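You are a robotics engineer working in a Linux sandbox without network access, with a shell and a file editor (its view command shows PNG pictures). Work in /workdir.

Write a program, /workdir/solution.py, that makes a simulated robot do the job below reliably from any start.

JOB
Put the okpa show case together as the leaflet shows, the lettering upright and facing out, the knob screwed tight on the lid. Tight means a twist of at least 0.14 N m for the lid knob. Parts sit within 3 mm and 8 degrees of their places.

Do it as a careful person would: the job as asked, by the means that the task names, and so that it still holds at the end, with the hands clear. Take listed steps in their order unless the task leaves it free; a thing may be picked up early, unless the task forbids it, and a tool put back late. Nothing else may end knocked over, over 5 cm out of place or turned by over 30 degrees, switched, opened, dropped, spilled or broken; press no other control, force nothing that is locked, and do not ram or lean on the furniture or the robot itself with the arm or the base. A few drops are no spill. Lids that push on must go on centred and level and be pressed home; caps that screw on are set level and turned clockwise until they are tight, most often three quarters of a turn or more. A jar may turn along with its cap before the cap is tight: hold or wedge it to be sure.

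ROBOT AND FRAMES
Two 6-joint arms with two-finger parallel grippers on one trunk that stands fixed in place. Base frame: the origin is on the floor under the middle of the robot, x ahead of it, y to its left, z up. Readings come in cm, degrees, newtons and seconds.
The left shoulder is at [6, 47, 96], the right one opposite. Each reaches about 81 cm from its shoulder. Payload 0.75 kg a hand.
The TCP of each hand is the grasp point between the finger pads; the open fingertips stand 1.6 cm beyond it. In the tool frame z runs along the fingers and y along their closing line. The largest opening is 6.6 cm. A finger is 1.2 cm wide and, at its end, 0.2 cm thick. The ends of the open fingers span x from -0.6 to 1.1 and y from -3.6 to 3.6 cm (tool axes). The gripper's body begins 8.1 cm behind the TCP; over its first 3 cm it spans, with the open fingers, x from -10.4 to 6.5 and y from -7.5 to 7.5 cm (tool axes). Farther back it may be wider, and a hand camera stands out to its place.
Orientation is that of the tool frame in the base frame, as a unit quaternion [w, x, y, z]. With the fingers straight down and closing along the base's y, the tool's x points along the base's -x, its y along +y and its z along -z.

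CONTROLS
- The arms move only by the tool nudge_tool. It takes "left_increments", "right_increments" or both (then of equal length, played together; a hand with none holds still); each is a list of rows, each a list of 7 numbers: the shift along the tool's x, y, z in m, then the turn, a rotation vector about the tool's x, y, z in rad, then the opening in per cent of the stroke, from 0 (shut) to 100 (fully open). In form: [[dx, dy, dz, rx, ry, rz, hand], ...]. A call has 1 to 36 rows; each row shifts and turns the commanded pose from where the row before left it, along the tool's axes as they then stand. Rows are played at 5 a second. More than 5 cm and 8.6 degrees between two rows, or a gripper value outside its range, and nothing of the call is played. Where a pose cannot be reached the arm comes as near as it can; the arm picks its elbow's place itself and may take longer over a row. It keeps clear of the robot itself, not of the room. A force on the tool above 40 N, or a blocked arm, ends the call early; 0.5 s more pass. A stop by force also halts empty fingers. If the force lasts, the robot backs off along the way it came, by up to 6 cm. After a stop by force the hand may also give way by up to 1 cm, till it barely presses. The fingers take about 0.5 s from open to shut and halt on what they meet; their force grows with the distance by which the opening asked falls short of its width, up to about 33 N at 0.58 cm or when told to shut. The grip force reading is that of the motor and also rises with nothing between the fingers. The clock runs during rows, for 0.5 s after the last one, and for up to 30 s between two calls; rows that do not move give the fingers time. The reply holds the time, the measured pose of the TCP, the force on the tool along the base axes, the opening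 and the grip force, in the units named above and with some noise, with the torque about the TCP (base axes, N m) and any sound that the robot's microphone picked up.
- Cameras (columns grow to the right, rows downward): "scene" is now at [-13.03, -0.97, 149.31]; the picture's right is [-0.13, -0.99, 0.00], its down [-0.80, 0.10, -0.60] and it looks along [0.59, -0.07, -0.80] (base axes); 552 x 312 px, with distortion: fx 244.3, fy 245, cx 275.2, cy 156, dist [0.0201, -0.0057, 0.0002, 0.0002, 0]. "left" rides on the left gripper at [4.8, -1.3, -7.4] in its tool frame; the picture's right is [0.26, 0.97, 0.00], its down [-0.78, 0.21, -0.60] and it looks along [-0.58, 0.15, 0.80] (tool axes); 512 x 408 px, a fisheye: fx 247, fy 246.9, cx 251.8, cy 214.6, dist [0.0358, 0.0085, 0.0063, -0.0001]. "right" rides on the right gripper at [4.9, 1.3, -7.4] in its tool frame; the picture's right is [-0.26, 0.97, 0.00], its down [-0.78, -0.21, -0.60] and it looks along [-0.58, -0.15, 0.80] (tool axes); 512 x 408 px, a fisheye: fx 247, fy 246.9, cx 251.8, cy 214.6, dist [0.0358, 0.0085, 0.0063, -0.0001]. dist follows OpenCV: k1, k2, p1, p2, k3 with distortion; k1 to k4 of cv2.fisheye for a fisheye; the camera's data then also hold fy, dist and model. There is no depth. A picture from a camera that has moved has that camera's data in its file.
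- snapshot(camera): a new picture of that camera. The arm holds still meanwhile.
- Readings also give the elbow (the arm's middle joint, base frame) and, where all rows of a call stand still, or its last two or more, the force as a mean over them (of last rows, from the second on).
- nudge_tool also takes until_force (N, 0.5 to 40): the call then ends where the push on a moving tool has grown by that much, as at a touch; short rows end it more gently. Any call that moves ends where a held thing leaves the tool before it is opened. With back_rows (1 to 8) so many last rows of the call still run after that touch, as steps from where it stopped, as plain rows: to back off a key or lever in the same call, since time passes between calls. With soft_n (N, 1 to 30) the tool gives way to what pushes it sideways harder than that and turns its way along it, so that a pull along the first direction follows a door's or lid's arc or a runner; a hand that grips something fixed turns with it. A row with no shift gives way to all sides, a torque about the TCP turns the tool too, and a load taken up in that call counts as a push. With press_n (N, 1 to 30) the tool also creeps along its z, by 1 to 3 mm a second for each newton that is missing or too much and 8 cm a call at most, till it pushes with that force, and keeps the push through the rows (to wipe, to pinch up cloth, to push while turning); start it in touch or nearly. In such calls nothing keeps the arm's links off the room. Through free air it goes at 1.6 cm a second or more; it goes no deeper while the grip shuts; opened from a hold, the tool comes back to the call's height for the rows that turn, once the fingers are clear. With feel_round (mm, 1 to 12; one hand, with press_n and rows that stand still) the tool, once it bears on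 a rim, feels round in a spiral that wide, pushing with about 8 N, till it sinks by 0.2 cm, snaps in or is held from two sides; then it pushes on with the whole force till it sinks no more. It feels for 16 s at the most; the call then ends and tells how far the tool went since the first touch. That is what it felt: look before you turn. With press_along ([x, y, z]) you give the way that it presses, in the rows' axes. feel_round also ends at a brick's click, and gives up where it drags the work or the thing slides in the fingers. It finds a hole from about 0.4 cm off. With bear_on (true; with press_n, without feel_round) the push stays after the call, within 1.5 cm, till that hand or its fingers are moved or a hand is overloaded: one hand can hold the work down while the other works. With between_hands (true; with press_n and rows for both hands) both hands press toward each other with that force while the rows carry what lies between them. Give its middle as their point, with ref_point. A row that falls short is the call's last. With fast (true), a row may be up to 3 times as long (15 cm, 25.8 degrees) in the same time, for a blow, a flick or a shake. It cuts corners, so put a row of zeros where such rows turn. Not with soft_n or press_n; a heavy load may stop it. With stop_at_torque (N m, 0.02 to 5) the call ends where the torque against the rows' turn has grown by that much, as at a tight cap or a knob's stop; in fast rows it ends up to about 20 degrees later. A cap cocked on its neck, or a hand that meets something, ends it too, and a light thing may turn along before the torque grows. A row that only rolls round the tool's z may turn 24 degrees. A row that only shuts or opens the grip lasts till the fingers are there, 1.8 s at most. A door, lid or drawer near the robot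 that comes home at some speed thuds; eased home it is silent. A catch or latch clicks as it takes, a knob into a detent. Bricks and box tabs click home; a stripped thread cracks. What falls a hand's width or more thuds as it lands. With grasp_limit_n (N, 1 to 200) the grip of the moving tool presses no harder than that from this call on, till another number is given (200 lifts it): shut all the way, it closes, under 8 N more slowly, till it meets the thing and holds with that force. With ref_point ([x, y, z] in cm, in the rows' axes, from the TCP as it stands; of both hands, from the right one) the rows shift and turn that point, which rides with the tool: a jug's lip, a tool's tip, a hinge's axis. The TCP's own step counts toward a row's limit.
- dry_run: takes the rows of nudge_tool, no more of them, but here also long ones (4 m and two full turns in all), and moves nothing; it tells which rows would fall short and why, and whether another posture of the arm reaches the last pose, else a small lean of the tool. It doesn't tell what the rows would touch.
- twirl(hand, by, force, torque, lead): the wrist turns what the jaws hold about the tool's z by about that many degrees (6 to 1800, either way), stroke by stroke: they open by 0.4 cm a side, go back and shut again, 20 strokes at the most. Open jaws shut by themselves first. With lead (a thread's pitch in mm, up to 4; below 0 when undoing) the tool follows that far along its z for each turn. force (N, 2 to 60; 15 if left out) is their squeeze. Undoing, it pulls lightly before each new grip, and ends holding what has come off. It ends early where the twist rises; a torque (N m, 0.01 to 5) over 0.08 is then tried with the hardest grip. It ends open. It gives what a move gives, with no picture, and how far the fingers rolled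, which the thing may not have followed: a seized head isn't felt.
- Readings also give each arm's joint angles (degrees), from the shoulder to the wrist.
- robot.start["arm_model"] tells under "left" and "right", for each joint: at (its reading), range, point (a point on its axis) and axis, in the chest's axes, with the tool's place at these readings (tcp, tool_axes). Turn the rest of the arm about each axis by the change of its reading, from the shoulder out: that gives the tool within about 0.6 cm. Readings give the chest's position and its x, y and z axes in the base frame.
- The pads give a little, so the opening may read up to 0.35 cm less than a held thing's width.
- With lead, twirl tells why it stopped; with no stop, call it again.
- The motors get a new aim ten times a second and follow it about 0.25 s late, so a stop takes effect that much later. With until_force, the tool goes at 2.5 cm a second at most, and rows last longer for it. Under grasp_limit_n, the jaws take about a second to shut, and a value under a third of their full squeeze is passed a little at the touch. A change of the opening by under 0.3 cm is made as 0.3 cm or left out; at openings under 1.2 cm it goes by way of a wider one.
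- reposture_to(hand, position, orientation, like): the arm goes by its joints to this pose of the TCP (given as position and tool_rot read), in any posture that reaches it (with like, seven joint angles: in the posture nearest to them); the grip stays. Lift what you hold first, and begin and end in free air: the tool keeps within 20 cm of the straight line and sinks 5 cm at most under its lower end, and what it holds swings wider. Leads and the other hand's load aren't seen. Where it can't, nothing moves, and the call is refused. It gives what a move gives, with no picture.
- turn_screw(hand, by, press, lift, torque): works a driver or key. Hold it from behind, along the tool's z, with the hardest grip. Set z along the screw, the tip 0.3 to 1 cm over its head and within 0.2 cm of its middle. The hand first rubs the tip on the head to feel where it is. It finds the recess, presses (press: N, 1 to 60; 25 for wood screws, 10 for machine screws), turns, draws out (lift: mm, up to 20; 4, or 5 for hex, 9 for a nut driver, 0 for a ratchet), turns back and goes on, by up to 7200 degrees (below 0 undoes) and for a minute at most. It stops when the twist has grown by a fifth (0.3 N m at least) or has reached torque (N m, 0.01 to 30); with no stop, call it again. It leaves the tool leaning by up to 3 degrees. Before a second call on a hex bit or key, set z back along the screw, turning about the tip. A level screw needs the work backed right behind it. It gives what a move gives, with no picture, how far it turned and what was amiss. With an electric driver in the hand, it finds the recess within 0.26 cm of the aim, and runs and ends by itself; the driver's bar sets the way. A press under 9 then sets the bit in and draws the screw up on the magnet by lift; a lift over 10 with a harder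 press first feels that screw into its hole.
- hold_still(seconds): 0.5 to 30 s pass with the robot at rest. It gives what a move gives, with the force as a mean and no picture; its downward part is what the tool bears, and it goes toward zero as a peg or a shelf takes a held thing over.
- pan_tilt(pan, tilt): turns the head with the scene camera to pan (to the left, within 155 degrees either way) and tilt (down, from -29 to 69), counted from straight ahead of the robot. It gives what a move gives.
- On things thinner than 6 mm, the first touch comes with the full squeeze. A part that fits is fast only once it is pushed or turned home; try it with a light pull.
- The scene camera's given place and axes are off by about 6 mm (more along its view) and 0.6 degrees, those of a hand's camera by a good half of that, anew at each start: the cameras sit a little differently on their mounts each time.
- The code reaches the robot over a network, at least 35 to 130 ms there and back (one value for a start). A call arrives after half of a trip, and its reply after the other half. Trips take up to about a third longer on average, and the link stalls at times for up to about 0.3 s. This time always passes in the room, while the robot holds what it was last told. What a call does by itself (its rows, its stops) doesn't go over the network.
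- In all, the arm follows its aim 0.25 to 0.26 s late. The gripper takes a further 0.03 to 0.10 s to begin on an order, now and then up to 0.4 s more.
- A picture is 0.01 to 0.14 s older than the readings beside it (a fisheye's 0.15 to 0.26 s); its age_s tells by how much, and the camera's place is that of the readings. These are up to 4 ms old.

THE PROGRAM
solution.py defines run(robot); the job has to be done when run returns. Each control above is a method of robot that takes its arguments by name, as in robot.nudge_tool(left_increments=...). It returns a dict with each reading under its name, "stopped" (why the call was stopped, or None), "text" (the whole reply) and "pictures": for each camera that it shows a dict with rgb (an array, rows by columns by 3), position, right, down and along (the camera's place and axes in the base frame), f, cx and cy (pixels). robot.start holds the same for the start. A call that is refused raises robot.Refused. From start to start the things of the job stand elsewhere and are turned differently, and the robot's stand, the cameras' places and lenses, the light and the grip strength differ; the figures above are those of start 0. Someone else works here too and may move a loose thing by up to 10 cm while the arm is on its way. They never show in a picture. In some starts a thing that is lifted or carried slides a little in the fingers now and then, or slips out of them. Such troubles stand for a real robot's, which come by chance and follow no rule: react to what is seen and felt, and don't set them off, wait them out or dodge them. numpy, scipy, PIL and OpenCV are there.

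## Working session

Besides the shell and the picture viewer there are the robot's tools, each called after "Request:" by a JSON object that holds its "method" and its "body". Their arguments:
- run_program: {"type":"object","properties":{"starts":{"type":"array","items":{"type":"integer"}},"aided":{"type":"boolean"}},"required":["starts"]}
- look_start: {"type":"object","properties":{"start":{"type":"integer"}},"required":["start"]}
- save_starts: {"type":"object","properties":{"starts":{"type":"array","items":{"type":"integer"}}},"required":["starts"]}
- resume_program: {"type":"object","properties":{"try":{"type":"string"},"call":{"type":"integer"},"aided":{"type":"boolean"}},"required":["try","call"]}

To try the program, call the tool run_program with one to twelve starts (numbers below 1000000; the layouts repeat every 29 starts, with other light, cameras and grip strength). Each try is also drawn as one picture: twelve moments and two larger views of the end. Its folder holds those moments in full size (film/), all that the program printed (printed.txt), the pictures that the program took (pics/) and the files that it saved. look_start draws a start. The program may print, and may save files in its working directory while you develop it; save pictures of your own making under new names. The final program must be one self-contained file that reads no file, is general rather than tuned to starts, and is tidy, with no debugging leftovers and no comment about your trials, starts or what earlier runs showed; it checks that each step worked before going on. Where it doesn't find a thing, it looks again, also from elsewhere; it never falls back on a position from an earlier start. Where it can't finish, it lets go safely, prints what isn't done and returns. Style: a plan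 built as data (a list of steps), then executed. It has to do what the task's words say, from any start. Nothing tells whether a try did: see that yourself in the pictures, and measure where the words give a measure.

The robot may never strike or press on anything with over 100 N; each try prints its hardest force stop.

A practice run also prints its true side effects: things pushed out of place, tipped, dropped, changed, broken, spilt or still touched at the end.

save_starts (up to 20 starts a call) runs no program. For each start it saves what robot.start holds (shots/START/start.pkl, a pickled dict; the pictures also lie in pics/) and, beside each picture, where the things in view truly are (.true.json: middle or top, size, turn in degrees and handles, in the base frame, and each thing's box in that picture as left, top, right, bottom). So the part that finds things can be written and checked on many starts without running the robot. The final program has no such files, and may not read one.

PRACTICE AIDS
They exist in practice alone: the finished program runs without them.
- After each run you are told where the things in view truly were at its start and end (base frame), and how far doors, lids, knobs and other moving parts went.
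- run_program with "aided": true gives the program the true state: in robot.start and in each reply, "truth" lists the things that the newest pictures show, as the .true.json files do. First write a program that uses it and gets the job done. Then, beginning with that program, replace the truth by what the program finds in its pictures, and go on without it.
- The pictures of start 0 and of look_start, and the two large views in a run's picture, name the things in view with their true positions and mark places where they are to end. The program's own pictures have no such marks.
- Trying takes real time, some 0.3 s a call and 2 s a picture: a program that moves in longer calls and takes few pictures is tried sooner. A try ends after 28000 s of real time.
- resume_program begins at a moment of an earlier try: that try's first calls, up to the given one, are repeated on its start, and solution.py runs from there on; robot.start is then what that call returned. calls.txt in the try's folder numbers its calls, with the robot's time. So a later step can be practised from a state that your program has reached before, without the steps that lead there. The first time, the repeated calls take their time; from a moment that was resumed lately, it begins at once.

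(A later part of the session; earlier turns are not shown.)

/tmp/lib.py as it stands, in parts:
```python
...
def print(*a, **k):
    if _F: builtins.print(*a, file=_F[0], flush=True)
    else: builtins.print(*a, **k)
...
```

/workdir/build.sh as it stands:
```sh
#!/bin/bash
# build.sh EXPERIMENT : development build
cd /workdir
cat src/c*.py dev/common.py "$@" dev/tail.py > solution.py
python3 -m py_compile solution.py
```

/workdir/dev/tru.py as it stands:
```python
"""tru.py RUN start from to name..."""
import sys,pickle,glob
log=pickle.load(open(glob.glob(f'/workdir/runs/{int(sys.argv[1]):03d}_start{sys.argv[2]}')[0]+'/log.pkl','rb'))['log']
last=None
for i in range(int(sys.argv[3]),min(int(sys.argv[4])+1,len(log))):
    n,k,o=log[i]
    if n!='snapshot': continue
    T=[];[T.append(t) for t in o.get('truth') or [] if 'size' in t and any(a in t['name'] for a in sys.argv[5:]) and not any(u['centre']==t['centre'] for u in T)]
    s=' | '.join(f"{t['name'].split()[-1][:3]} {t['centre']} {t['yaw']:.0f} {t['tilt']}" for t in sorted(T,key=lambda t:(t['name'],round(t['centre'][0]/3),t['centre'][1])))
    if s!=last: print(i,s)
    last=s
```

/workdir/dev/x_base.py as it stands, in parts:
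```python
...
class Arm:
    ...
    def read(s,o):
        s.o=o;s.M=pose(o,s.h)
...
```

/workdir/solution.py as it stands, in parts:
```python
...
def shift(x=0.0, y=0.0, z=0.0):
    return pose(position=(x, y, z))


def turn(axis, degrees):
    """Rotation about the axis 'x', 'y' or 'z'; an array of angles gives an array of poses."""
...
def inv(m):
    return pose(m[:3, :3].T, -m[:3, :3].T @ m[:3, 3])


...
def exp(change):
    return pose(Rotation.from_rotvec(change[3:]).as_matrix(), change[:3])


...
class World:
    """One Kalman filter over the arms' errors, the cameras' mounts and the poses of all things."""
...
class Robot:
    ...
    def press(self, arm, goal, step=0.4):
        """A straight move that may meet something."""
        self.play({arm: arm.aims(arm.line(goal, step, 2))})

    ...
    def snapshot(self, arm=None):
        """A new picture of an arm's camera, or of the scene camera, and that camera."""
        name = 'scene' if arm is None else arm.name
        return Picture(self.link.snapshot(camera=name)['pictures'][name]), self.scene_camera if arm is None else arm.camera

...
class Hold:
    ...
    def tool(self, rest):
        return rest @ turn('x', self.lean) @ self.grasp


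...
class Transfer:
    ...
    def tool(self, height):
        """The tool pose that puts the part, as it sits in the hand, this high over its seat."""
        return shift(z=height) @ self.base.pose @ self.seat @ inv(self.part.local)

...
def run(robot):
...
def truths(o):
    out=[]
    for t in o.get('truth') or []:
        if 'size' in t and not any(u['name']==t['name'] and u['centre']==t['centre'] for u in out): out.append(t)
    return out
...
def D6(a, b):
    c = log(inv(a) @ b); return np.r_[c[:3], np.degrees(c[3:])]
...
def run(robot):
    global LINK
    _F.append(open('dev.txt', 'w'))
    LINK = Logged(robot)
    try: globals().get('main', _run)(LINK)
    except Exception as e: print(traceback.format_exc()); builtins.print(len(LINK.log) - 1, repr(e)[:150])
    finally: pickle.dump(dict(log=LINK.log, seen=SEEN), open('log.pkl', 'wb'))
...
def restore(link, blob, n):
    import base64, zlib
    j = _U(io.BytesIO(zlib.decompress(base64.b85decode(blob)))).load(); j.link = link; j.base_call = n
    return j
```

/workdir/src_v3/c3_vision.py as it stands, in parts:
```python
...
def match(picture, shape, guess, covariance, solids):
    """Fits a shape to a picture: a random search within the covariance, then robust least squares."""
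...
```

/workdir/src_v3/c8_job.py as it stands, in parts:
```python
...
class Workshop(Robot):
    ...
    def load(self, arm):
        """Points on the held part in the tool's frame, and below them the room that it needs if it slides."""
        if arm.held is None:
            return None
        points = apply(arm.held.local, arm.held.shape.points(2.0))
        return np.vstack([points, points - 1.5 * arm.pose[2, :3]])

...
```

View /workdir/pics/a.png

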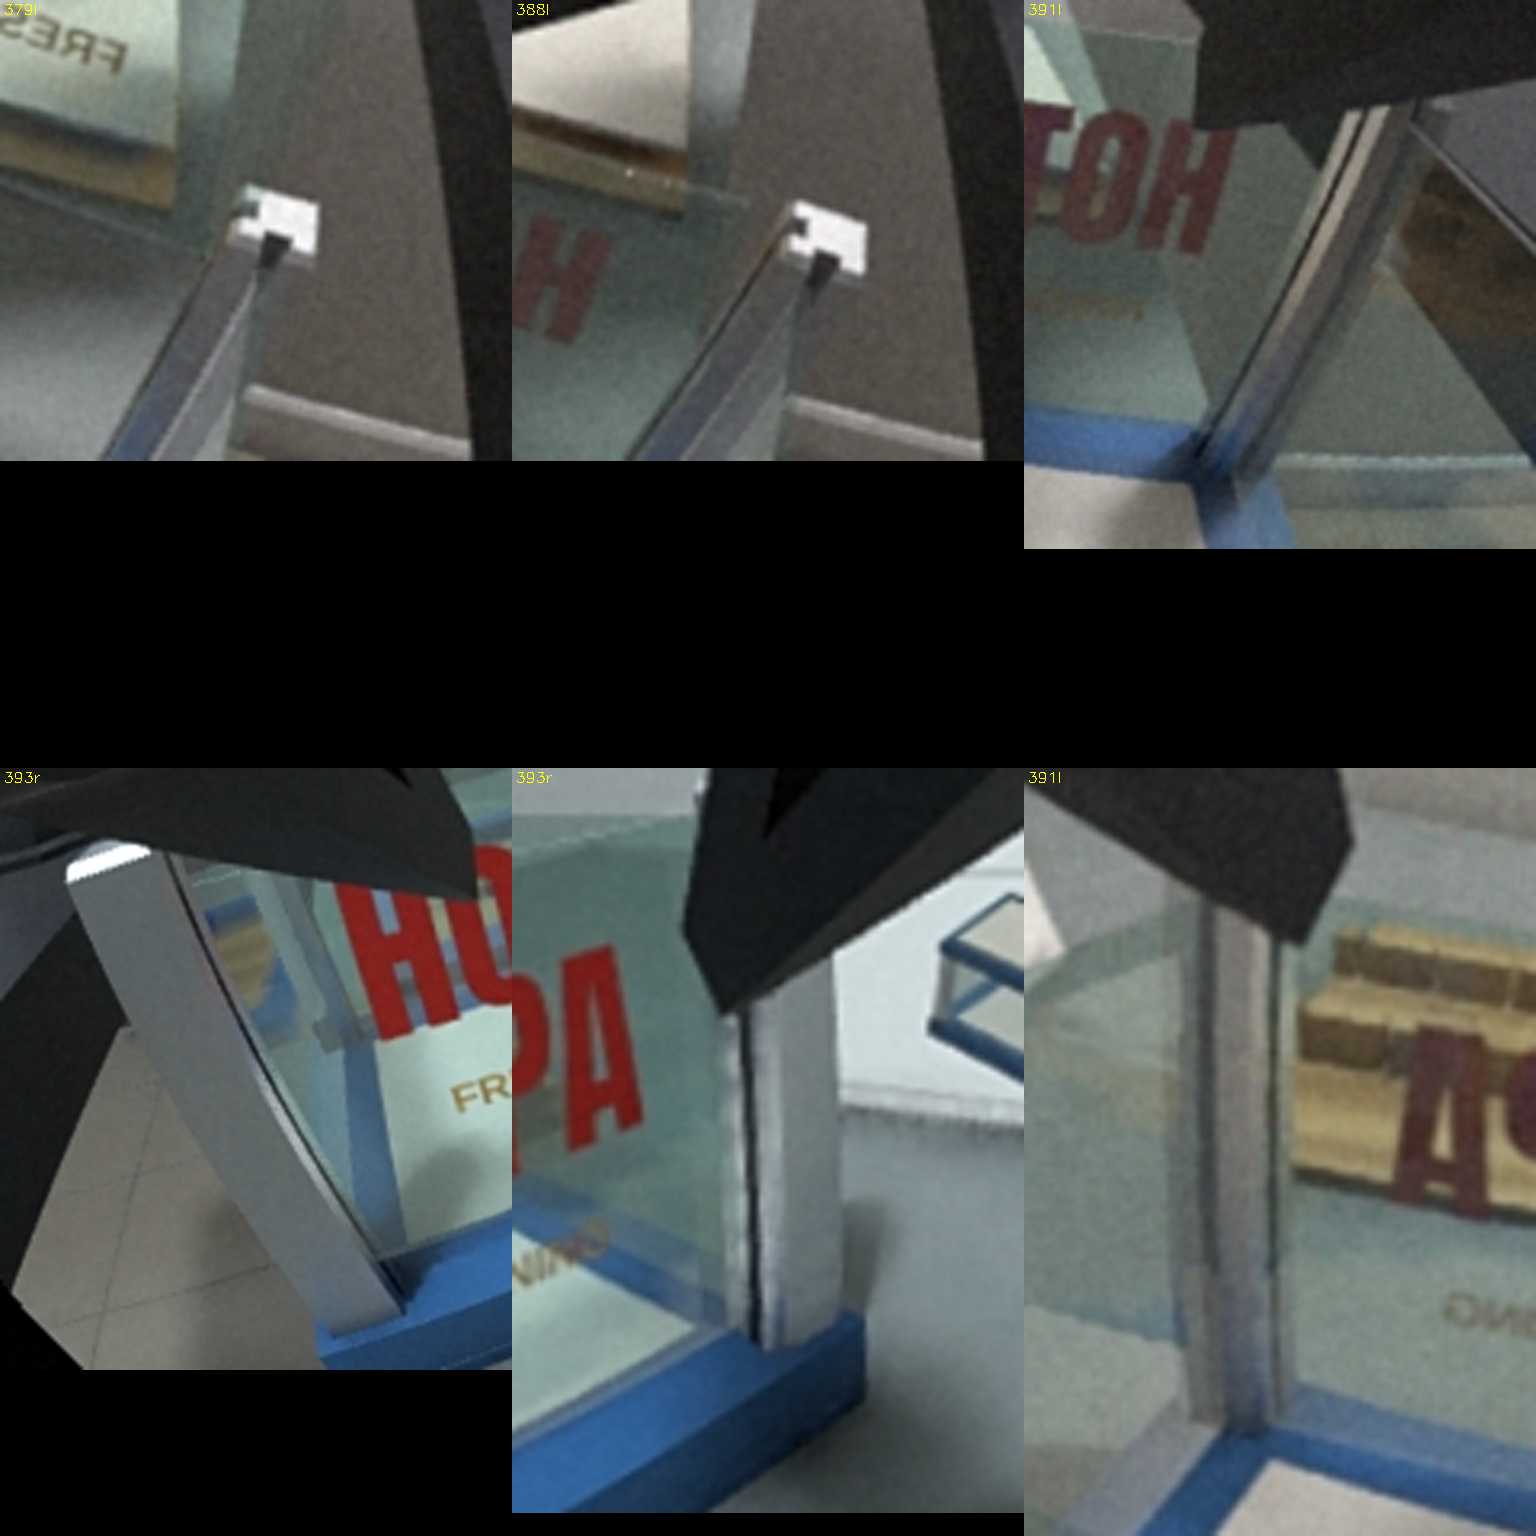

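```bash
cd /workdir && export OMP_NUM_THREADS=1; sed -n 1,30p runs/017_start7/dev.txt | cut -c1-150; sed -n 207,305p runs/017_start7/dev.txt | cut -c1-150 | grep -v "see \|wide \|line"; python3 dev/tru.py 17 7 395 510 "lettered" "plinth" | awk 'NR%2==1' | cut -c1-120
```

```text
  locate post board [46.3 29.5  0.   0.   0.   9.7] 0.68
  locate pane board [ 47.  -31.2   0.    0.    0.    2.6] 0.99
  locate plinth [51.2  2.3  0.   0.   0.  -0.9] 1.58
  locate top frame [41.4 29.3  0.9  0.   0.  98.4] 1.00
  locate leaflet [70.8  0.5  0.   0.   0.  -7.9] 0.96
  locate lid [ 40.  -32.8   0.9   0.    0.   97.5] 0.72
  locate knob [42.  28.8  0.9  0.   0.   0. ] 1.00
DONE 13 find the parts cpu 6
  tips [-11.39   7.94   1.54] [-11.24  -7.73   2.36]
draw the plinth within reach: a fingertip is not in its socket
TROUBLE 25 ['draw_plinth']
   wide 31 l top frame same 0.98 [ 0.16 -0.1  -0.05 -0.01 -0.11 -0.03]
   wide 33 l post board same 1.00 [-0.02 -0.06 -0.02  0.03  0.02  0.15]
  tips [-11.32   7.81   1.6 ] [-11.31  -7.67   2.9 ]
draw the plinth within reach: a fingertip is not in its socket
TROUBLE 41 ['draw_plinth']
   wide 47 l top frame same 0.99 [ 0.16 -0.13 -0.08 -0.12 -0.09 -0.04]
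   wide 52 r post board same 0.85 [-0.24 -0.06 -0.21 -0.17  0.08  0.17]
  tips [-11.18   7.92   1.58] [-11.33  -7.7    2.36]
draw the plinth within reach: a fingertip is not in its socket
TROUBLE 57 ['draw_plinth']
   wide 63 l top frame same 0.98 [ 0.18 -0.22 -0.17 -0.24 -0.16  0.08]
   see 65 l pane board 0.54 14 False
   wide 68 r pane board same 0.65 [-0.1  -0.46 -0.   -0.18  0.14  0.05]
  tips [-11.14   7.94   1.65] [-11.25  -7.83   2.23]
   wide 76 l post board same 0.87 [-0.19 -0.06 -0.05  0.09  0.07 -0.51]
   wide 76 l pane board same 0.94 [ 0.42  0.23 -0.09  0.09 -0.01 -0.11]
   wide 77 r lid same 0.97 [ 0.39 -0.4  -0.04 -0.22 -0.28  0.1 ]
plinth [41.3  -6.   74.09  0.    0.   -1.99] [41.75 -5.22 74.06 -0.01 -0.   -1.02]
DONE 77 draw the plinth within reach cpu 20
  truth [{'name': 'long plain pane', 'centre': [42.7, 3.1, 84.6], 'yaw': 179.0, 'tilt': 1, 'foot_top_z': [78.2, 91.0]}] [ 42.39   2.91  76.5    0.06  
lettered pane cost 0.0 seat [ 0. -8.] | r tilt 0 at [0.  0.  9.6] c0.0 c0.0 d0
  at grasp [-0.01  0.01 -0.05  0.09  0.01  0.21] [0.17 0.12 0.08 0.52 0.12 0.43]
  in hand moved [-0.   -0.    0.04  0.    0.    0.  ] [0.19 0.03 0.17 0.7  1.66 0.58] 0.22
  in hand moved [ 0.29  0.01 -0.19  0.03  0.3   0.28] [0.22 0.04 0.28 0.55 0.53 0.53] 0.22
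  in hand moved [-0.35  0.03  0.17 -0.52 -0.04 -0.41] [0.08 0.04 0.07 0.38 0.23 0.37] 0.22
  felt [ 0.16  0.04 12.9   0.26 -0.3   0.14] -0.54 [1.5 0.6 2.9]
  in hand moved [ 0.02  0.   -0.02 -0.19 -3.44  0.16] [0.12 0.04 0.12 0.49 0.32 0.43] 0.25
  dip [-0.42 -0.22 12.89  0.05  3.13 -0.03] 0.43 -0.01 [1.5 0.6 2.9]
  in hand moved [-0.01  0.02 -0.16 -0.49 -0.2  -0.02] [0.06 0.04 0.06 0.32 0.19 0.34] 0.22
  felt [ 0.11 -0.04 12.6  -0.01 -0.18 -0.03] -0.87 [ 0.4 -1.   0.4]
  in hand moved [-0.05  0.01 -0.05  0.34 -0.01 -0.06] [0.11 0.04 0.11 0.5  0.29 0.41] 0.22
  dip [ 0.09 -0.07 12.53  0.29 -0.13 -0.18] 0.10 -0.95 [ 0.4 -1.   0.4]
  felt [ 0.1  -0.03 11.7   0.19 -0.03 -0.19] -1.80 [0.4 0.6 0.4]
  in hand moved [0.   0.   0.12 0.14 0.11 0.04] [0.14 0.04 0.14 0.52 0.37 0.49] 0.22
  dip [ 0.13 -0.07 11.85  0.34 -0.18 -0.66] 0.20 -1.62 [0.4 0.6 0.4]
  down 10 [ 0.12 -0.01 10.11  0.24 -0.19 -0.09] [ 0.3 -0.3  0.9]
  down 7.5 [ 0.04  0.11  7.76  0.15 -0.06  0.13] [-0.4  0.4  1.9]
  down 5 [ 0.    0.11  5.35  0.1  -0.14 -0.06] [-0.5 -1.3  3.1]
  down 2.5 [ 0.06  0.45  3.61  0.85 -0.53  0.01] [-3.2 -0.5 11.2]
  in hand moved [ 0.04 -0.02  0.02  0.67  0.31  0.22] [0.08 0.04 0.07 0.41 0.23 0.38] 0.22
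  felt [ 0.08  0.2  12.73 -0.06 -0.06  0.04] -0.76 [ 0.9 -0.3 -0.3]
  in hand moved [-0.02 -0.01  0.06  0.04  0.1   0.19] [0.1  0.04 0.11 0.4  0.29 0.44] 0.22
  dip [ 0.06  0.16 12.8  -0.06 -0.17  0.11] 0.18 -0.67 [ 0.9 -0.3 -0.3]
  felt [ 0.11  0.2  11.72 -0.04 -0.17  0.02] -1.75 [0.  0.4 0.3]
  in hand moved [-0.04  0.    0.01  0.18  0.01  0.07] [0.13 0.04 0.14 0.44 0.34 0.49] 0.22
  dip [ 0.08  0.18 11.72  0.09 -0.17  0.04] 0.19 -1.75 [0.  0.4 0.3]
  down 10 [ 0.03  0.03 10.04 -0.11 -0.05 -0.02] [ 0.4 -0.6  1.2]
  down 7.5 [-0.04 -0.03  7.52 -0.19  0.09  0.23] [-0.2  0.6 -0.4]
  down 5 [0.02 0.08 5.3  0.09 0.01 0.05] [-0.7 -0.3  4.6]
  down 2.5 [ 0.06  0.5   3.59  0.86 -0.48  0.24] [-3.3 -1.4 12.8]
  in hand moved [-0.05  0.01 -0.1  -0.13  0.74 -0.11] [0.06 0.04 0.05 0.31 0.2  0.38] 0.22
  felt [ 0.07 -0.06 12.75  0.13 -0.1  -0.07] -0.73 [0.5 0.  0.5]
  in hand moved [ 0.02  0.    0.07 -0.11  0.27  0.1 ] [0.1  0.04 0.11 0.42 0.29 0.46] 0.22
  dip [ 0.16 -0.1  12.84  0.01 -0.4   0.03] 0.16 -0.59 [0.5 0.  0.5]
  felt [ 0.21 -0.05 11.74  0.14 -0.5  -0.18] -1.67 [ 0.1 -0.1  0.9]
  in hand moved [ 0.02 -0.   -0.01  0.07 -0.08  0.12] [0.13 0.04 0.14 0.46 0.35 0.52] 0.22
  dip [ 0.22 -0.03 11.73  0.21 -0.44 -0.01] 0.22 -1.68 [ 0.1 -0.1  0.9]
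  down 10 [-0.07  0.02 10.07 -0.02  0.14 -0.1 ] [-0.1  0.1  0.6]
  down 7.5 [ 0.01  0.    7.47  0.01 -0.05  0.04] [1.2 0.6 0.2]
  down 5 [ 0.02  0.06  5.14 -0.06  0.1  -0.11] [-0.1  0.1  0. ]
  down 2.5 [ 0.02  0.08  2.54  0.1   0.16 -0.01] [ 0.4 -0.1  0.8]
  down -0.7 [ 0.46  1.1   0.77  1.48 -1.37  0.11] [ 1.8  2.2 19.7]
  in hand moved [ 0.02  0.01  0.44 -0.34 -0.88 -0.08] [0.06 0.04 0.05 0.33 0.2  0.39] 0.22
  felt [ 0.21 -0.11 12.56 -0.01  0.08 -0.05] -0.92 [ 0.1 -0.2  0.3]
  in hand moved [-0.03  0.    0.06  0.13  0.02 -0.05] [0.1  0.04 0.11 0.42 0.29 0.45] 0.22
  dip [ 0.16 -0.06 12.63  0.14  0.06 -0.09] 0.16 -0.86 [ 0.1 -0.2  0.3]
  felt [ 0.09 -0.12 11.64 -0.08  0.17 -0.12] -1.83 [0.5 0.6 0.8]
  in hand moved [ 0.01  0.   -0.01  0.17 -0.14  0.07] [0.13 0.04 0.14 0.46 0.35 0.51] 0.22
  dip [ 0.08 -0.08 11.63  0.1   0.3  -0.01] 0.09 -1.81 [0.5 0.6 0.8]
  down 10 [ 0.01 -0.05 10.02  0.13  0.07  0.15] [0.9 0.9 0.6]
  down 7.5 [-0.09 -0.02  7.52  0.16 -0.01  0.39] [-0.1 -0.2  0.1]
  down 5 [-0.   -0.05  5.03 -0.   -0.1   0.06] [-0.1 -0.6  1.4]
  down 2.5 [ 0.02  0.02  2.56 -0.06  0.06 -0.08] [ 0.7 -0.7  0.4]
  down -0.7 [ 0.48  1.12  0.81  1.89 -1.45  0.18] [-0.3 -0.7 12.9]
  in hand moved [ 0.08  0.01  0.51 -0.09 -0.93 -0.05] [0.06 0.04 0.06 0.38 0.21 0.4 ] 0.22
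slide in the lettered pane, lettering outward: the lettered pane has shifted in the fingers
TROUBLE 498 ['fit', 'carry_out', 'insert', 'enter', 'as_planned']
395 pan [50.6, -31.1, 81.2] -89 0 | pli [42.3, -4.9, 75.3] 179 0
411 pan [42.5, -13.1, 99.8] -1 0 | pli [42.3, -4.9, 75.3] 179 0
417 pan [42.5, -12.5, 97.3] -1 1 | pli [42.3, -4.9, 75.3] 179 0
421 pan [42.2, -12.9, 95.8] -1 4 | pli [42.3, -4.9, 75.3] 179 0
425 pan [42.3, -12.7, 97.4] 0 1 | pli [42.3, -4.9, 75.3] 179 0
429 pan [42.2, -12.8, 96.8] -1 2 | pli [42.3, -4.9, 75.3] 179 0
433 pan [42.4, -12.8, 94.8] -1 1 | pli [42.3, -4.9, 75.3] 179 0
443 pan [42.0, -13.7, 97.1] 0 0 | pli [42.1, -6.4, 75.3] 180 0
447 pan [41.9, -14.2, 96.9] 0 1 | pli [42.1, -6.4, 75.3] 180 0
451 pan [42.1, -14.1, 95.7] 0 0 | pli [42.1, -6.4, 75.3] 180 0
460 pan [42.3, -14.5, 97.8] -1 1 | pli [41.9, -13.3, 76.5] 180 7
463 pan [42.2, -14.5, 96.9] 0 0 | pli [41.9, -13.3, 76.5] 180 7
467 pan [42.2, -14.5, 96.8] 0 0 | pli [41.9, -13.3, 76.5] 180 7
471 pan [42.3, -14.3, 94.7] -1 1 | pli [41.9, -13.3, 76.5] 180 7
480 pan [42.2, -14.4, 97.8] -1 1 | pli [41.9, -13.3, 76.5] 180 7
484 pan [42.3, -14.2, 97.1] -1 1 | pli [41.9, -13.3, 76.5] 180 7
488 pan [42.3, -14.4, 94.5] -1 1 | pli [41.9, -13.3, 76.5] 180 7
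501 pan [42.2, -14.3, 100.1] -1 1 | pli [41.9, -13.3, 76.5] 180 7
509 pan [30.3, -39.7, 103.5] 26 6 | pli [41.9, -13.3, 76.5] 180 7
```

```bash
cd /workdir && export OMP_NUM_THREADS=1; sed -n 167,207p runs/017_start7/dev.txt | cut -c1-150 | grep -v "see \|wide "; python3 dev/tru.py 17 7 325 396 "plain" "corner post" "plinth" | cut -c1-220
```

```text
  truth [{'name': 'short pane', 'centre': [30.8, -4.1, 83.5], 'yaw': -92.0, 'tilt': 3, 'foot_top_z': [76.8, 90.2]}] [ 30.72  -4.77  76.48   0.01  -0.0
plain pane    cost 2.3 seat [0. 8.] | r tilt 40^ at [3.  0.  9.6] c0.0 c0.7 d1
  at grasp [-0.11  0.03 -0.    0.18 -0.05  0.11] [0.19 0.12 0.17 0.47 0.15 0.52]
  in hand moved [ 0.    0.   -0.01 -0.    0.02  0.  ] [0.17 0.03 0.2  0.7  1.66 0.58] 0.22
  in hand moved [-0.11  0.    0.13  0.21  0.36  0.23] [0.06 0.04 0.06 0.33 0.26 0.41] 0.22
  in hand moved [ 0.02 -0.    0.02  0.02  0.01  0.09] [0.05 0.03 0.06 0.26 0.23 0.33] 0.22
   line [-0.04  0.11 14.19  0.09 -0.22  0.03]
   line [-0.05  0.05 14.02 -0.06 -0.07  0.2 ]
  felt [-0.26 -0.01 12.9  -0.1   0.56  0.27] -0.49 [ 0.9 -0.4  3.7]
  in hand moved [-0.06  0.    0.01  0.05  5.61  0.01] [0.12 0.04 0.12 0.52 0.36 0.47] 0.25
  dip [ 0.56  0.03 12.71 -0.06 -5.04  0.24] 0.60 0.17 [ 0.9 -0.4  3.7]
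  in hand moved [ 0.09 -0.01 -0.31  0.12  3.08  0.06] [0.05 0.04 0.06 0.28 0.24 0.39] 0.22
slide in the plain long pane: the plain pane has shifted in the fingers
TROUBLE 356 ['fit', 'carry_out', 'insert', 'enter', 'as_planned']
plain pane    cost 1.0 seat [0. 8.] | r tilt 49^ at [ 3.2 -0.   9.6] c0.0 c1.0 d2
  in hand moved [-0.01 -0.   -0.03  0.05  0.02 -0.04] [0.06 0.04 0.06 0.3  0.26 0.43] 0.22
  in hand moved [ 0.02 -0.   -0.01  0.07  0.04 -0.  ] [0.05 0.04 0.06 0.29 0.23 0.34] 0.22
   line [ 0.03 -0.2  14.46 -0.28  0.3   0.37]
   line [ 0.14  0.12 13.92  0.31 -0.09  0.13]
   line [-0.02  0.04 13.82  0.08  0.13 -0.09]
  felt [-0.31 -0.04 13.03 -0.32  0.76  0.02] -0.32 [1.2 0.7 2.8]
  in hand moved [ 0.03 -0.   -0.02  0.12 -1.47 -0.05] [0.12 0.04 0.12 0.53 0.36 0.49] 0.22
  dip [-0.57 -0.   13.08 -0.27  2.22 -0.17] 0.58 0.00 [1.2 0.7 2.8]
  in hand moved [ 0.01 -0.    0.01 -0.27 -0.09  0.04] [0.05 0.04 0.06 0.25 0.22 0.34] 0.22
   line [-0.05  0.02 14.11 -0.02 -0.12  0.11]
   line [-0.04  0.08 13.99  0.05 -0.12 -0.06]
  felt [-0.22  0.   12.78 -0.09  0.37 -0.13] -0.65 [0.1 0.  0.2]
  in hand moved [ 0.01 -0.    0.    0.08 -0.1  -0.02] [0.12 0.04 0.12 0.5  0.35 0.48] 0.22
  dip [-0.24  0.03 12.77 -0.05  0.46 -0.24] 0.24 -0.64 [0.1 0.  0.2]
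  felt [-0.22  0.05 11.67 -0.01  0.45 -0.01] -1.74 [ 0.2 -0.3 -0.3]
  in hand moved [ 0.02 -0.    0.03 -0.01 -0.02  0.24] [0.16 0.04 0.15 0.56 0.39 0.44] 0.22
  dip [-0.22  0.13 11.66  0.25  0.47  0.13] 0.22 -1.75 [ 0.2 -0.3 -0.3]
  down 10 [-0.12  0.13 10.1   0.04  0.29  0.2 ] [ 0.8 -1.7  0.1]
  down 7.5 [-0.12  0.13  7.67  0.02  0.26  0.16] [1.5 0.5 1.2]
  down 5 [-0.2   0.06  5.19  0.15  0.36  0.4 ] [1.2 0.1 1.4]
  down 2.5 [-0.23  0.13  2.86 -0.08  0.3   0.43] [ 1.7 -0.1  1.2]
  down 1.3 [-0.3   0.04  1.79 -0.43  0.28  0.01] [-0.7 -4.5  2.6]
  left True [ 0.   -0.1  -0.43 -0.06  0.04 -0.05] [0.12 0.1  0.15 0.86 1.   0.89]
DONE 395 slide in the plain long pane cpu 122
  truth [{'name': 'long plain pane', 'centre': [42.7, 3.1, 84.6], 'yaw': 179.0, 'tilt': 1, 'foot_top_z': [78.2, 91.0]}] [ 42.39   2.91  76.5    0.06  
325 pos [30.7, -13.1, 82.4] -1 4 | pos [31.0, 3.7, 82.4] -91 3 | pos [53.7, -13.1, 82.3] 89 0 | pos [54.0, 2.9, 82.3] 179 0 | pan [61.7, -31.0, 81.2] -89 0 | pli [42.3, -4.9, 75.3] 179 0
337 pos [30.7, -13.1, 82.4] -1 4 | pos [31.0, 3.7, 82.4] -91 3 | pos [53.7, -13.1, 82.3] 89 0 | pos [54.0, 2.9, 82.3] 179 0 | pan [61.9, -30.9, 86.8] -89 0 | pli [42.3, -4.9, 75.3] 179 0
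341 pos [30.7, -13.1, 82.4] -1 4 | pos [31.0, 3.7, 82.4] -91 3 | pos [53.7, -13.1, 82.3] 89 0 | pos [54.0, 2.9, 82.3] 179 0 | pan [42.6, 3.1, 100.1] 179 1 | pli [42.3, -4.9, 75.3] 179 0
344 pos [30.7, -13.1, 82.4] -1 4 | pos [31.0, 3.7, 82.4] -91 3 | pos [53.7, -13.1, 82.3] 89 0 | pos [54.0, 2.9, 82.3] 179 0 | pan [42.6, 3.1, 97.5] 179 0 | pli [42.3, -4.9, 75.3] 179 0
347 pos [30.7, -13.1, 82.4] -1 4 | pos [31.0, 3.7, 82.4] -91 3 | pos [53.7, -13.1, 82.3] 89 0 | pos [54.0, 2.9, 82.3] 179 0 | pan [42.6, 3.1, 97.0] 179 0 | pli [42.3, -4.9, 75.3] 179 0
349 pos [30.7, -13.1, 82.4] -1 4 | pos [31.0, 3.7, 82.4] -91 3 | pos [53.7, -13.1, 82.3] 89 0 | pos [54.0, 2.9, 82.3] 179 0 | pan [42.6, 3.1, 96.9] 179 0 | pli [42.3, -4.9, 75.3] 179 0
351 pos [30.7, -13.1, 82.4] -1 4 | pos [30.9, 3.7, 82.4] -91 3 | pos [53.7, -13.1, 82.3] 89 0 | pos [54.0, 2.9, 82.3] 179 0 | pan [42.5, 3.1, 95.6] 179 5 | pli [42.3, -4.9, 75.3] 179 0
354 pos [30.7, -13.1, 82.4] -1 3 | pos [30.9, 3.7, 82.4] -91 4 | pos [53.7, -13.1, 82.3] 89 0 | pos [54.0, 2.9, 82.3] 179 0 | pan [42.3, 3.2, 96.8] 179 3 | pli [42.3, -4.9, 75.3] 179 0
361 pos [30.7, -13.1, 82.4] -1 3 | pos [30.9, 3.7, 82.4] -91 4 | pos [53.7, -13.1, 82.3] 89 0 | pos [54.0, 2.9, 82.3] 179 0 | pan [42.6, 3.2, 100.1] 179 0 | pli [42.3, -4.9, 75.3] 179 0
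364 pos [30.7, -13.1, 82.4] -1 3 | pos [30.9, 3.7, 82.4] -91 4 | pos [53.7, -13.1, 82.3] 89 0 | pos [54.0, 2.9, 82.3] 179 0 | pan [42.2, 3.2, 97.3] 179 0 | pli [42.3, -4.9, 75.3] 179 0
367 pos [30.7, -13.1, 82.4] -1 3 | pos [30.9, 3.7, 82.4] -91 4 | pos [53.7, -13.1, 82.3] 89 0 | pos [54.0, 2.9, 82.3] 179 0 | pan [42.4, 3.4, 97.4] 180 1 | pli [42.3, -4.9, 75.3] 179 0
369 pos [30.7, -13.1, 82.4] -1 3 | pos [30.9, 3.7, 82.4] -91 4 | pos [53.7, -13.1, 82.3] 89 0 | pos [54.0, 2.9, 82.3] 179 0 | pan [42.3, 3.1, 96.8] 179 0 | pli [42.3, -4.9, 75.3] 179 0
371 pos [30.7, -13.1, 82.4] -1 3 | pos [30.9, 3.7, 82.4] -91 4 | pos [53.7, -13.1, 82.3] 89 0 | pos [54.0, 2.9, 82.3] 179 0 | pan [42.4, 3.1, 96.7] 179 0 | pli [42.3, -4.9, 75.3] 179 0
373 pos [30.7, -13.1, 82.4] -1 3 | pos [30.9, 3.7, 82.4] -91 4 | pos [53.8, -13.1, 82.4] 89 1 | pos [54.2, 2.9, 82.4] 179 2 | pan [42.7, 3.2, 96.0] 179 2 | pli [42.3, -4.9, 75.3] 179 0
376 pos [30.7, -13.1, 82.4] -1 3 | pos [30.9, 3.7, 82.4] -91 4 | pos [53.7, -13.1, 82.3] 89 0 | pos [54.0, 2.9, 82.3] 179 0 | pan [42.4, 3.3, 97.6] 179 1 | pli [42.3, -4.9, 75.3] 179 0
379 pos [30.7, -13.1, 82.4] -1 3 | pos [30.9, 3.7, 82.4] -91 4 | pos [53.7, -13.1, 82.3] 89 0 | pos [54.0, 2.9, 82.3] 179 0 | pan [42.5, 3.1, 97.0] 179 0 | pli [42.3, -4.9, 75.3] 179 0
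381 pos [30.7, -13.1, 82.4] -1 3 | pos [30.9, 3.7, 82.4] -91 4 | pos [53.7, -13.1, 82.3] 89 0 | pos [54.0, 2.9, 82.3] 179 0 | pan [42.5, 3.1, 96.9] 179 0 | pli [42.3, -4.9, 75.3] 179 0
383 pos [30.7, -13.1, 82.4] -1 3 | pos [30.9, 3.7, 82.4] -91 4 | pos [53.7, -13.1, 82.3] 89 0 | pos [54.0, 2.9, 82.4] 179 0 | pan [42.6, 3.1, 95.7] 179 1 | pli [42.3, -4.9, 75.3] 179 0
385 pos [30.7, -13.1, 82.4] -1 3 | pos [30.8, 3.7, 82.4] -91 4 | pos [53.7, -13.1, 82.3] 89 0 | pos [54.0, 2.9, 82.4] 179 0 | pan [42.6, 3.1, 94.6] 179 1 | pli [42.3, -4.9, 75.3] 179 0
394 pos [30.7, -13.1, 82.4] -1 3 | pos [30.6, 3.7, 82.4] -91 5 | pos [54.0, -13.1, 82.4] 89 2 | pos [54.3, 2.9, 82.4] 179 3 | pan [42.7, 3.1, 84.6] 179 1 | pli [42.3, -4.9, 75.3] 179 0
```

```bash
cd /workdir && export OMP_NUM_THREADS=1; cat > dev/m1.py <<'E'
import sys,glob,pickle,re,numpy as np
for d in sorted(glob.glob('runs/014_*')+glob.glob('runs/017_*')):
    txt=open(d+'/dev.txt').read().split('\n')
    log=pickle.load(open(d+'/log.pkl','rb'))['log']
    out=[];att=0;prev=''
    for l in txt:
        if l.startswith('  felt') and prev.startswith('   line'): att+=1
        if not l.startswith(('   see','   wide','  !!')): prev=l
        m=re.match(r'DONE (\d+) (\w+ \w+ \w+)',l)
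        if m:
            n=int(m[1]);s=str(att)
            if 'slide' in l:
                # tilt of posts at next scene snapshot
                k=next((i for i in range(n,len(log)) if log[i][0]=='snapshot' and log[i][1]['camera']=='scene'),None)
                if k:
                    T=[];[T.append(t) for t in log[k][2].get('truth') or [] if t['name']=='corner post' and 'size' in t and not any(u['centre']==t['centre'] for u in T)]
                    s+='('+''.join(str(t['tilt']) for t in T)+')'
            if 'find' not in l and 'draw' not in l and 'screw' not in l: out.append(s)
            att=0
    print(d[5:].ljust(12),' '.join(out))
E
python3 dev/m1.py
```

```text
014_start19  10 5 6 2 1(0000) 1(0000) 2(0000) 1(0000) 1 2 9
014_start21  2 2 3 1 2(0000) 1(0000) 2(0000) 2(0000) 2 5 2
014_start26  3 3 4 1 1(0000)
014_start8   3 2 2 2 1(0000) 1(0000) 3(0000) 2(0000) 1 1 2
017_start0   1 1 1 1 1(0000) 1(0000)
017_start1   1 1 1 1 1(0000) 1(0000) 1(0000) 1(0000) 1 1 1
017_start12  1 1 1 1 1(0000) 3(0000) 1(0000) 1(0000) 2 1 1
017_start14  1 1 1 1 1(0000) 1(0000) 1(0000) 1(0000) 1 1 1
017_start17  1 1 1 1 1(0000) 1(0000) 1(0000) 2(0000) 1 1 1
017_start2   1 1 1 1 1(0000) 1(0000) 1(0000) 1(0000) 1 1 1
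017_start26  1 2 1 1 1(0000) 1(0000) 2(0000) 2(0000) 1 1 2
017_start27  1 1 1 1 1(0020) 1(0010) 1(0000) 4(2332)
017_start3   1 1 2 1 1(0200) 1(0100) 1(0101) 1(0000) 1 1 1
017_start4   2 1 1 1 1(0000) 1(0000) 1(0000)
017_start5   1 1 1 1 1(0000) 1(0000) 1(0000) 1(0000) 1 1 1
017_start7   1 1 1 1 1(0000) 1(0304) 3(3523) 16(8853)
```

```bash
cd /workdir && cat dev/rec.py dev/replay.py | head -90; ls runs/017_start27 | tr '\n' ' '; cat dev/j9.py | head -30
```

```text
"""rec.py SRC RUNDIR: exact replay, records the match calls in /tmp/m_RUN.pkl"""
import sys,glob,pickle,os,types
os.chdir('/workdir');src,run=sys.argv[1:3]
code=''.join(open(f).read() for f in sorted(glob.glob(src+'/c*.py'))+['dev/common.py','dev/tail.py'])
m=types.ModuleType('lib');sys.modules['lib']=m;exec(compile(code,'lib','exec'),m.__dict__)
LOG=pickle.load(open(f'runs/{run}/log.pkl','rb'))['log']
class End(BaseException): pass
class Ref(Exception): pass
class L:
    Refused=Ref;start=LOG[0][2];n=0
    def __getattr__(s,name):
        def f(**k):
            L.n+=1
            if L.n>=len(LOG) or LOG[L.n][0]!=name: raise End()
            return LOG[L.n][2]
        return f
REC=[];old=m.World.measure;om=m.match;cur={}
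def measure(self,picture,camera,thing,local,slack=0.0):
    cur.update(name=thing.name,held=isinstance(thing.parent,m.Arm),own=thing.parent is camera.parent,wide=not isinstance(slack,float),same=local is thing.local,parent=thing.parent.name);return old(self,picture,camera,thing,local,slack)
def match(picture,shape,guess,cov,solids):
    r=om(picture,shape,guess,cov,solids)
    if r is not None and cur['same']:
        n=L.n
        while LOG[n][0]!='snapshot': n-=1
        REC.append(dict(cur,n=n,cam=LOG[n][1]['camera'],edges=len(shape.edges),guess=guess,cov=cov,solids=solids,camera=r.camera,share=r.share,good=r.good,count=r.found.sum()))
    return r
m.World.measure=measure;m.match=match;m.checkpoint=lambda j:None
os.makedirs('/tmp/rp_'+run,exist_ok=True);os.chdir('/tmp/rp_'+run);pd=pickle.dump;pickle.dump=lambda *a:None
try: m.run(L())
except End: pass
pd(REC,open(f'/tmp/m_{run}.pkl','wb'));print(run,L.n,len(LOG),len(REC))
"""replay.py RUNDIR : exact offline replay of a run, recording every match and move -> /tmp/rec_RUN.pkl"""
import sys,pickle,os,io,contextlib,numpy as np
run=sys.argv[1];log=pickle.load(open(f'/workdir/runs/{run}/log.pkl','rb'))['log']
os.makedirs('/tmp/rp'+run,exist_ok=True);os.chdir('/tmp/rp'+run)
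import types;m=types.ModuleType('sol');sys.modules['sol']=m;G=m.__dict__
exec(compile(open(f'/workdir/runs/{run}/solution.py').read(),'solution.py','exec'),G)
class R:
    Refused=RuntimeError;start=log[0][2];i=0
    def __getattr__(s,n):
        def f(**k):
            s.i+=1;assert log[s.i][0]==n,(s.i,n,log[s.i][0]);return log[s.i][2]
        return f
r=R();rec=[];orig=G['match'];W=G['World'];om=W.measure;cur={}
def measure(self,picture,camera,thing,*a,**k):
    cur.update(cam=camera.name,thing=thing.name,parent=thing.parent.name,pose=thing.pose,local=thing.local,campose=camera.pose);return om(self,picture,camera,thing,*a,**k)
def match(picture,shape,guess,cov,solids,*a,**k):
    o=orig(picture,shape,guess,cov,solids,*a,**k)
    rec.append(dict(cur,n=r.i,guess=guess,cov=cov,solids=solids,res=None if o is None else (o.camera,o.share,o.count,o.information)));return o
W.measure=measure;G['match']=match
moves=[];op=G['Robot'].play
def play(self,aims,*a,**k):
    pre={arm:(G['inverse'](arm.read,arm.side),G['inverse'](arm.aim,arm.side),arm.sag.copy()) for arm in aims}
    o=op(self,aims,*a,**k)
    for arm in aims: moves.append(dict(n=r.i,arm=arm.name,q0=pre[arm][0],a0=pre[arm][1],sag=pre[arm][2],drag=arm.drag.copy(),aims=np.array([G['inverse'](x,arm.side) for x in aims[arm]]),q=G['inverse'](arm.read,arm.side),why=sys._getframe(1).f_code.co_name,up=sys._getframe(2).f_code.co_name+' '+sys._getframe(3).f_code.co_name,held=arm.held and arm.held.name,stop=o,force=arm.force,pose=arm.pose))
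    return o
G['Robot'].play=play
with contextlib.redirect_stdout(io.StringIO()) as out: G['run'](r)
print(run,r.i,len(log)-1,out.getvalue()[-200:]);pickle.dump(rec,open(f'/tmp/rec_{run}.pkl','wb'));pickle.dump(moves,open(f'/tmp/mov_{run}.pkl','wb'))
calls.txt dev.txt film film.png log.pkl pics printed.txt solution.py state1052.pkl state112.pkl state1140.pkl state13.pkl state134.pkl state142.pkl state169.pkl state204.pkl state255.pkl state29.pkl state292.pkl state352.pkl state393.pkl state437.pkl state46.pkl state491.pkl state572.pkl state639.pkl state703.pkl state785.pkl state79.pkl state840.pkl state895.pkl state978.pkl import sys;sys.path.insert(0,'/workdir/dev')
from j2 import *
if not os.path.exists('/tmp/SS.pkl'):
    SS=[]
    for d in ['014_start19','014_start21','014_start8','014_start26']:
        for a in ('left','right'):
            S=[s for s in series('runs/'+d,a) if s['seg']==0];side=1 if a=='left' else -1
            for s in S:
                s['G']=grav(s['q1'],side);F=forward(s['q1'],side);p=F[:3,3]-[0,0,8];T=screws(s['q1'],side);s['Jp']=(T[:3].T+np.cross(T[3:].T,p)).T*np.pi/180
            SS.append(S)
    pickle.dump(SS,open('/tmp/SS.pkl','wb'))
SS=pickle.load(open('/tmp/SS.pkl','rb'))
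def ev(F0,fl,g,gain,long=1.,mode='seen',clip=True):
    E=[];EL=[]
    for S in SS:
        s0=np.zeros(6) if np.any(g) else np.array([0,-1.1,-.5,0,0,0])
        for s in S:
            F=F0+fl*np.abs(s['G']);sag=s0+g*s['G'];q=s['q0'].copy()
            for c in s['Q'][1:]: q=np.clip(q,c-sag-F,c-sag+F)
            tr=np.ptp(s['Q'],axis=0).max();e=s['Jp']@(s['q1']-q)
            if 1e-3<tr<5: E.append(e)
            elif tr>=5: EL.append(e)
            lag=s['Q'][-1]-s['q1'];drag=s['Q'][-1]-sag-q;k=np.minimum(1,gain*(1+long*min(tr/10,1)))
            if mode=='model': s0=s0+k*(lag-drag-sag)
            elif mode=='seen':
                dq=s['q1']-s['q0'];sl=(np.abs(dq)>.1)&(np.abs(drag)>.98*F)&(np.sign(dq)==np.sign(drag));s0=s0+k*(lag-drag-sag)*sl
            else: s0=s0-k*np.clip(s['q1']-q,-mode,mode)
            if clip: s0[:3]=np.clip(s0+g*s['G'],lag-F*clip,lag+F*clip)[:3]-(g*s['G'])[:3]
    E,EL=np.array(E),np.array(EL);l=np.linalg.norm(E[:,:2],axis=1)
    return np.r_[np.percentile(l,[50,80]),np.percentile(np.abs(E[:,2]),[50,80]),np.percentile(np.linalg.norm(EL[:,:2],axis=1),[50,80])].round(3).tolist()
```

```bash
cd /workdir && export OMP_NUM_THREADS=1; cat > dev/snap.py <<'E'
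"""snap.py RUNDIR n... : exact replay with the run's own solution.py; saves state{n}.pkl (with job.move) and /tmp/m_RUN.pkl"""
import sys,glob,pickle,os,types
os.chdir('/workdir');run=sys.argv[1];want=set(map(int,sys.argv[2:]))
code=open(f'runs/{run}/solution.py').read()
m=types.ModuleType('lib');sys.modules['lib']=m;exec(compile(code,'lib','exec'),m.__dict__)
LOG=pickle.load(open(f'runs/{run}/log.pkl','rb'))['log']
class End(BaseException): pass
class Ref(Exception): pass
cp=m.checkpoint
class L:
    Refused=Ref;start=LOG[0][2];n=0
    def __getattr__(s,name):
        def f(**k):
            if L.n in want:
                fr=sys._getframe();job=mv=None
                while fr:
                    job=fr.f_locals.get('job',job);mv=mv or fr.f_locals.get('move') if isinstance(fr.f_locals.get('move'),m.Transfer) else mv;fr=fr.f_back
                job.move=mv;d=os.getcwd();os.chdir(f'/workdir/runs/{run}');pickle.dump=pd;cp(job);pickle.dump=lambda *a:None;os.chdir(d)
            L.n+=1
            if L.n>=len(LOG) or LOG[L.n][0]!=name or (want and L.n>max(want)): raise End()
            return LOG[L.n][2]
        return f
REC=[];old=m.World.measure;om=m.match;cur={}
def measure(self,picture,camera,thing,local,slack=0.0):
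    cur.update(name=thing.name,held=isinstance(thing.parent,m.Arm),own=thing.parent is camera.parent,wide=not isinstance(slack,float),same=local is thing.local,parent=thing.parent.name,pose=thing.pose,why=[f.name for f in m.traceback.extract_stack()][-8:-3]);return old(self,picture,camera,thing,local,slack)
def match(picture,shape,guess,cov,solids):
    r=om(picture,shape,guess,cov,solids)
    if r is not None and cur['same']:
        n=L.n
        while LOG[n][0]!='snapshot': n-=1
        REC.append(dict(cur,n=n,cam=LOG[n][1]['camera'],edges=len(shape.edges),guess=guess,cov=cov,solids=solids,camera=r.camera,share=r.share,good=r.good,count=r.found.sum()))
    return r
m.World.measure=measure;m.match=match;m.checkpoint=lambda j:None
os.makedirs('/tmp/rp_'+run,exist_ok=True);os.chdir('/tmp/rp_'+run);pd=pickle.dump;pickle.dump=lambda *a:None
try: m.run(L())
except End: pass
if not want: pd(REC,open(f'/tmp/m_{run}.pkl','wb'))
print(run,L.n,len(LOG),len(REC))
E
(for s in 27 7 3 4 12 26 14 17 1 2 5 0; do python3 dev/snap.py 017_start$s; done > /tmp/snap.out 2>&1 &) ; time python3 dev/snap.py 017_start27 379 385; grep -n "restore\|BLOB" dev/x*.py dev/h*.py dev/i*.py | head -5
```

```text
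29 draw the plinth within - the plinth did not follow the fingers
134 stand post 3 in the pl - the post has shifted in the fingers
142 stand post 3 in the pl - the post has shifted in the fingers
017_start27 386 1207 861
real	2m27.522s
user	2m23.813s
sys	0m1.078s
```

```bash
cd /workdir && export OMP_NUM_THREADS=1; cat > dev/exp.sh <<'E'
#!/bin/bash
# exp.sh RUNDIR CALL EXP: development build that starts from a saved state
cd /workdir
python3 - "$1" "$2" <<'P' > /tmp/blob.py
import sys,zlib,base64
print('BLOB=%r;CALL=%s'%(base64.b85encode(zlib.compress(open(f'runs/{sys.argv[1]}/state{sys.argv[2]}.pkl','rb').read())),sys.argv[2]))
P
./build.sh /tmp/blob.py $3
E
chmod +x dev/exp.sh; cat > dev/y1.py <<'E'
def show(job, tag):
    job.snapshot(None)
    T = truths(job.link.last)
    builtins.print(tag, ' | '.join('%s %s y%.0f t%s' % (t['name'].split()[-1][:3], t['centre'], t['yaw'], t['tilt']) for t in T if t['name'] in ('corner post', 'lettered pane', 'show case plinth') and (t['centre'][1] < 6)), job.right.force)
def main(link):
    job = restore(link, BLOB, CALL); move = job.move; arm = move.place.arm
    show(job, 'start')
    for h in (10, 7.5, 5, 2.5):
        job.press(arm, move.tool(h), 0.6)
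    show(job, 'h2.5'); job.snapshot(job.left)
    seat = move.base.pose @ move.seat
    for y, yaw in ((-0.3, 0), (0.3, 0), (0, 0), (0, 2), (0, -2), (0, 0)):
        job.press(arm, seat @ shift(0, y, 0) @ turn('z', yaw) @ inv(seat) @ move.tool(2.5), 0.1)
        show(job, f'y{y} yaw{yaw} ' + str(D6(seat, move.part.pose)))
    job.press(arm, move.tool(0.3), 0.4)
    show(job, 'low ' + str(D6(seat, move.part.pose)))
    job.snapshot(job.left)
E
dev/exp.sh 017_start27 379 dev/y1.py; ls -la solution.py; sed -n 378,382p runs/017_start27/calls.txt | cut -c1-150
```

```text
-rw-r--r-- 1 agent agent 858416 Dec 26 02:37 solution.py
378 662.4 s nudge_tool
379 662.5 s snapshot
380 665.4 s nudge_tool
381 667.2 s nudge_tool
382 669.0 s nudge_tool
```

Request:
{"method": "resume_program", "body": {"try": "017_start27", "call": 379, "aided": true}}

```text
start 27: the program ran to its end; ended at 681 s after 22 calls; force stops 0; side effects: case front is still touched; picture: runs/018_start27/film.png
truly, at the start (base frame, cm): show case plinth middle [49.7, -0.4, 75.3], turned -23.0 degrees; corner post middle [59.3, 41.2, 82.6], turned 91.0 degrees; corner post middle [59.3, 35.2, 82.6], turned -89.0 degrees; corner post middle [59.4, 29.2, 82.6], turned -179.0 degrees; corner post middle [59.5, 23.2, 82.6], turned 1.0 degrees; top frame middle [41.4, 30.4, 75.8], turned -89.0 degrees; lettered pane middle [50.7, -32.5, 81.2], turned -83.0 degrees; short pane middle [54.3, -32.0, 81.2], turned -83.0 degrees; short pane middle [58.0, -31.5, 81.2], turned -83.0 degrees; long plain pane middle [61.7, -31.1, 81.2], turned -83.0 degrees; show case lid middle [39.4, -33.9, 76.8], turned -83.0 degrees; lid knob middle [41.4, 29.9, 76.1], turned 91.0 degrees; pane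 board middle [47.1, -32.9, 75.5], turned -83.0 degrees; post board middle [46.9, 30.5, 75.3], turned -89.0 degrees
truly, at the end (base frame, cm): show case plinth middle [41.0, 5.2, 75.3], turned -1.0 degrees; corner post middle [52.7, 12.8, 82.3], turned 179.0 degrees; corner post middle [29.3, -2.5, 82.4], turned -1.0 degrees; corner post middle [52.3, -3.1, 82.4], turned 88.0 degrees; corner post middle [29.7, 13.4, 82.3], turned -92.0 degrees; top frame middle [41.4, 30.4, 75.8], turned -89.0 degrees; lettered pane middle [40.9, -2.7, 83.3], turned -1.0 degrees; short pane middle [29.4, 5.5, 82.9], turned -91.0 degrees; short pane middle [52.5, 4.8, 82.9], turned -91.0 degrees; long plain pane middle [41.3, 13.1, 82.9], turned -1.0 degrees; show case lid middle [39.2, -33.9, 76.8], turned -83.0 degrees; lid knob middle [41.4, 29.9, 76.1], turned 91.0 degrees; pane board middle [46.9, -33.0, 75.5], turned -83.0 degrees; post board middle [46.9, 30.5, 75.3], turned -89.0 degrees; show case leaflet middle [80.6, -7.7, 87.3], turned -79.0 degrees
start pli [41.0, 5.1, 75.3] y-1 t0 | pos [29.3, -2.5, 82.4] y-1 t0 | pos [52.5, -3.2, 82.4] y89 t2 | pan [40.8, -2.8, 94.8] y-1 t1 [ 0.6  2.3 -0.2]
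h2.5 pli [41.0, 5.1, 75.3] y-1 t0 | pos [29.1, -2.5, 82.4] y-1 t2 | pos [52.7, -3.2, 82.4] y89 t3 | pan [40.6, -2.7, 85.5] y-1 t0 [-1.9  0.1  1.9]
y-0.3 yaw0 [-0.07 -0.06  2.4   0.06 -0.05  0.07] pli [41.0, 5.1, 75.3] y-1 t0 | pos [29.1, -2.6, 82.4] y-1 t2 | pos [52.6, -3.2, 82.4] y89 t3 | pan [40.6, -2.8, 85.5] y-1 t0 [ 2.9  4.  -2.4]
y0.3 yaw0 [-0.05  0.19  2.37 -0.23  0.18  0.41] pli [41.0, 5.1, 75.3] y-1 t0 | pos [29.1, -2.5, 82.4] y-1 t2 | pos [52.6, -3.2, 82.4] y89 t3 | pan [40.7, -2.5, 85.5] y-1 t1 [-4.4 -6.2  0. ]
y0 yaw0 [-0.07  0.13  2.33  0.01 -0.05  0.3 ] pli [41.0, 5.1, 75.3] y-1 t0 | pos [29.1, -2.5, 82.4] y-1 t2 | pos [52.6, -3.2, 82.4] y89 t3 | pan [40.6, -2.6, 85.4] y-1 t0 [ 1.8  6.1 -2.3]
y0 yaw2 [-0.06  0.17  2.38  0.18 -0.16  2.05] pli [41.0, 5.1, 75.3] y-1 t0 | pos [29.1, -2.6, 82.4] y-1 t2 | pos [52.6, -3.2, 82.4] y89 t3 | pan [40.6, -2.6, 85.5] y1 t0 [ 2.6  5.1 -2.3]
y0 yaw-2 [-0.02 -0.06  2.38 -0.52 -0.19 -1.56] pli [41.0, 5.1, 75.3] y-1 t0 | pos [29.2, -2.5, 82.4] y-1 t2 | pos [52.3, -3.2, 82.3] y89 t0 | pan [40.7, -2.7, 85.5] y-2 t1 [-2.9 -6.7 -1.3]
y0 yaw0 [ 0.06 -0.05  2.27 -0.31  0.14  0.1 ] pli [41.0, 5.2, 75.3] y-1 t0 | pos [29.3, -2.6, 82.4] y-1 t0 | pos [52.3, -3.1, 82.4] y88 t0 | pan [40.8, -2.8, 85.4] y-1 t1 [ 2.3  4.4 -2.2]
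low [ 0.25 -0.03  0.15 -0.2  -0.17 -0.14] pli [41.0, 5.2, 75.3] y-1 t0 | pos [29.3, -2.5, 82.4] y-1 t1 | pos [52.3, -3.1, 82.4] y88 t0 | pan [40.9, -2.7, 83.3] y-1 t0 [ 0.1 -1.   1.5]
```

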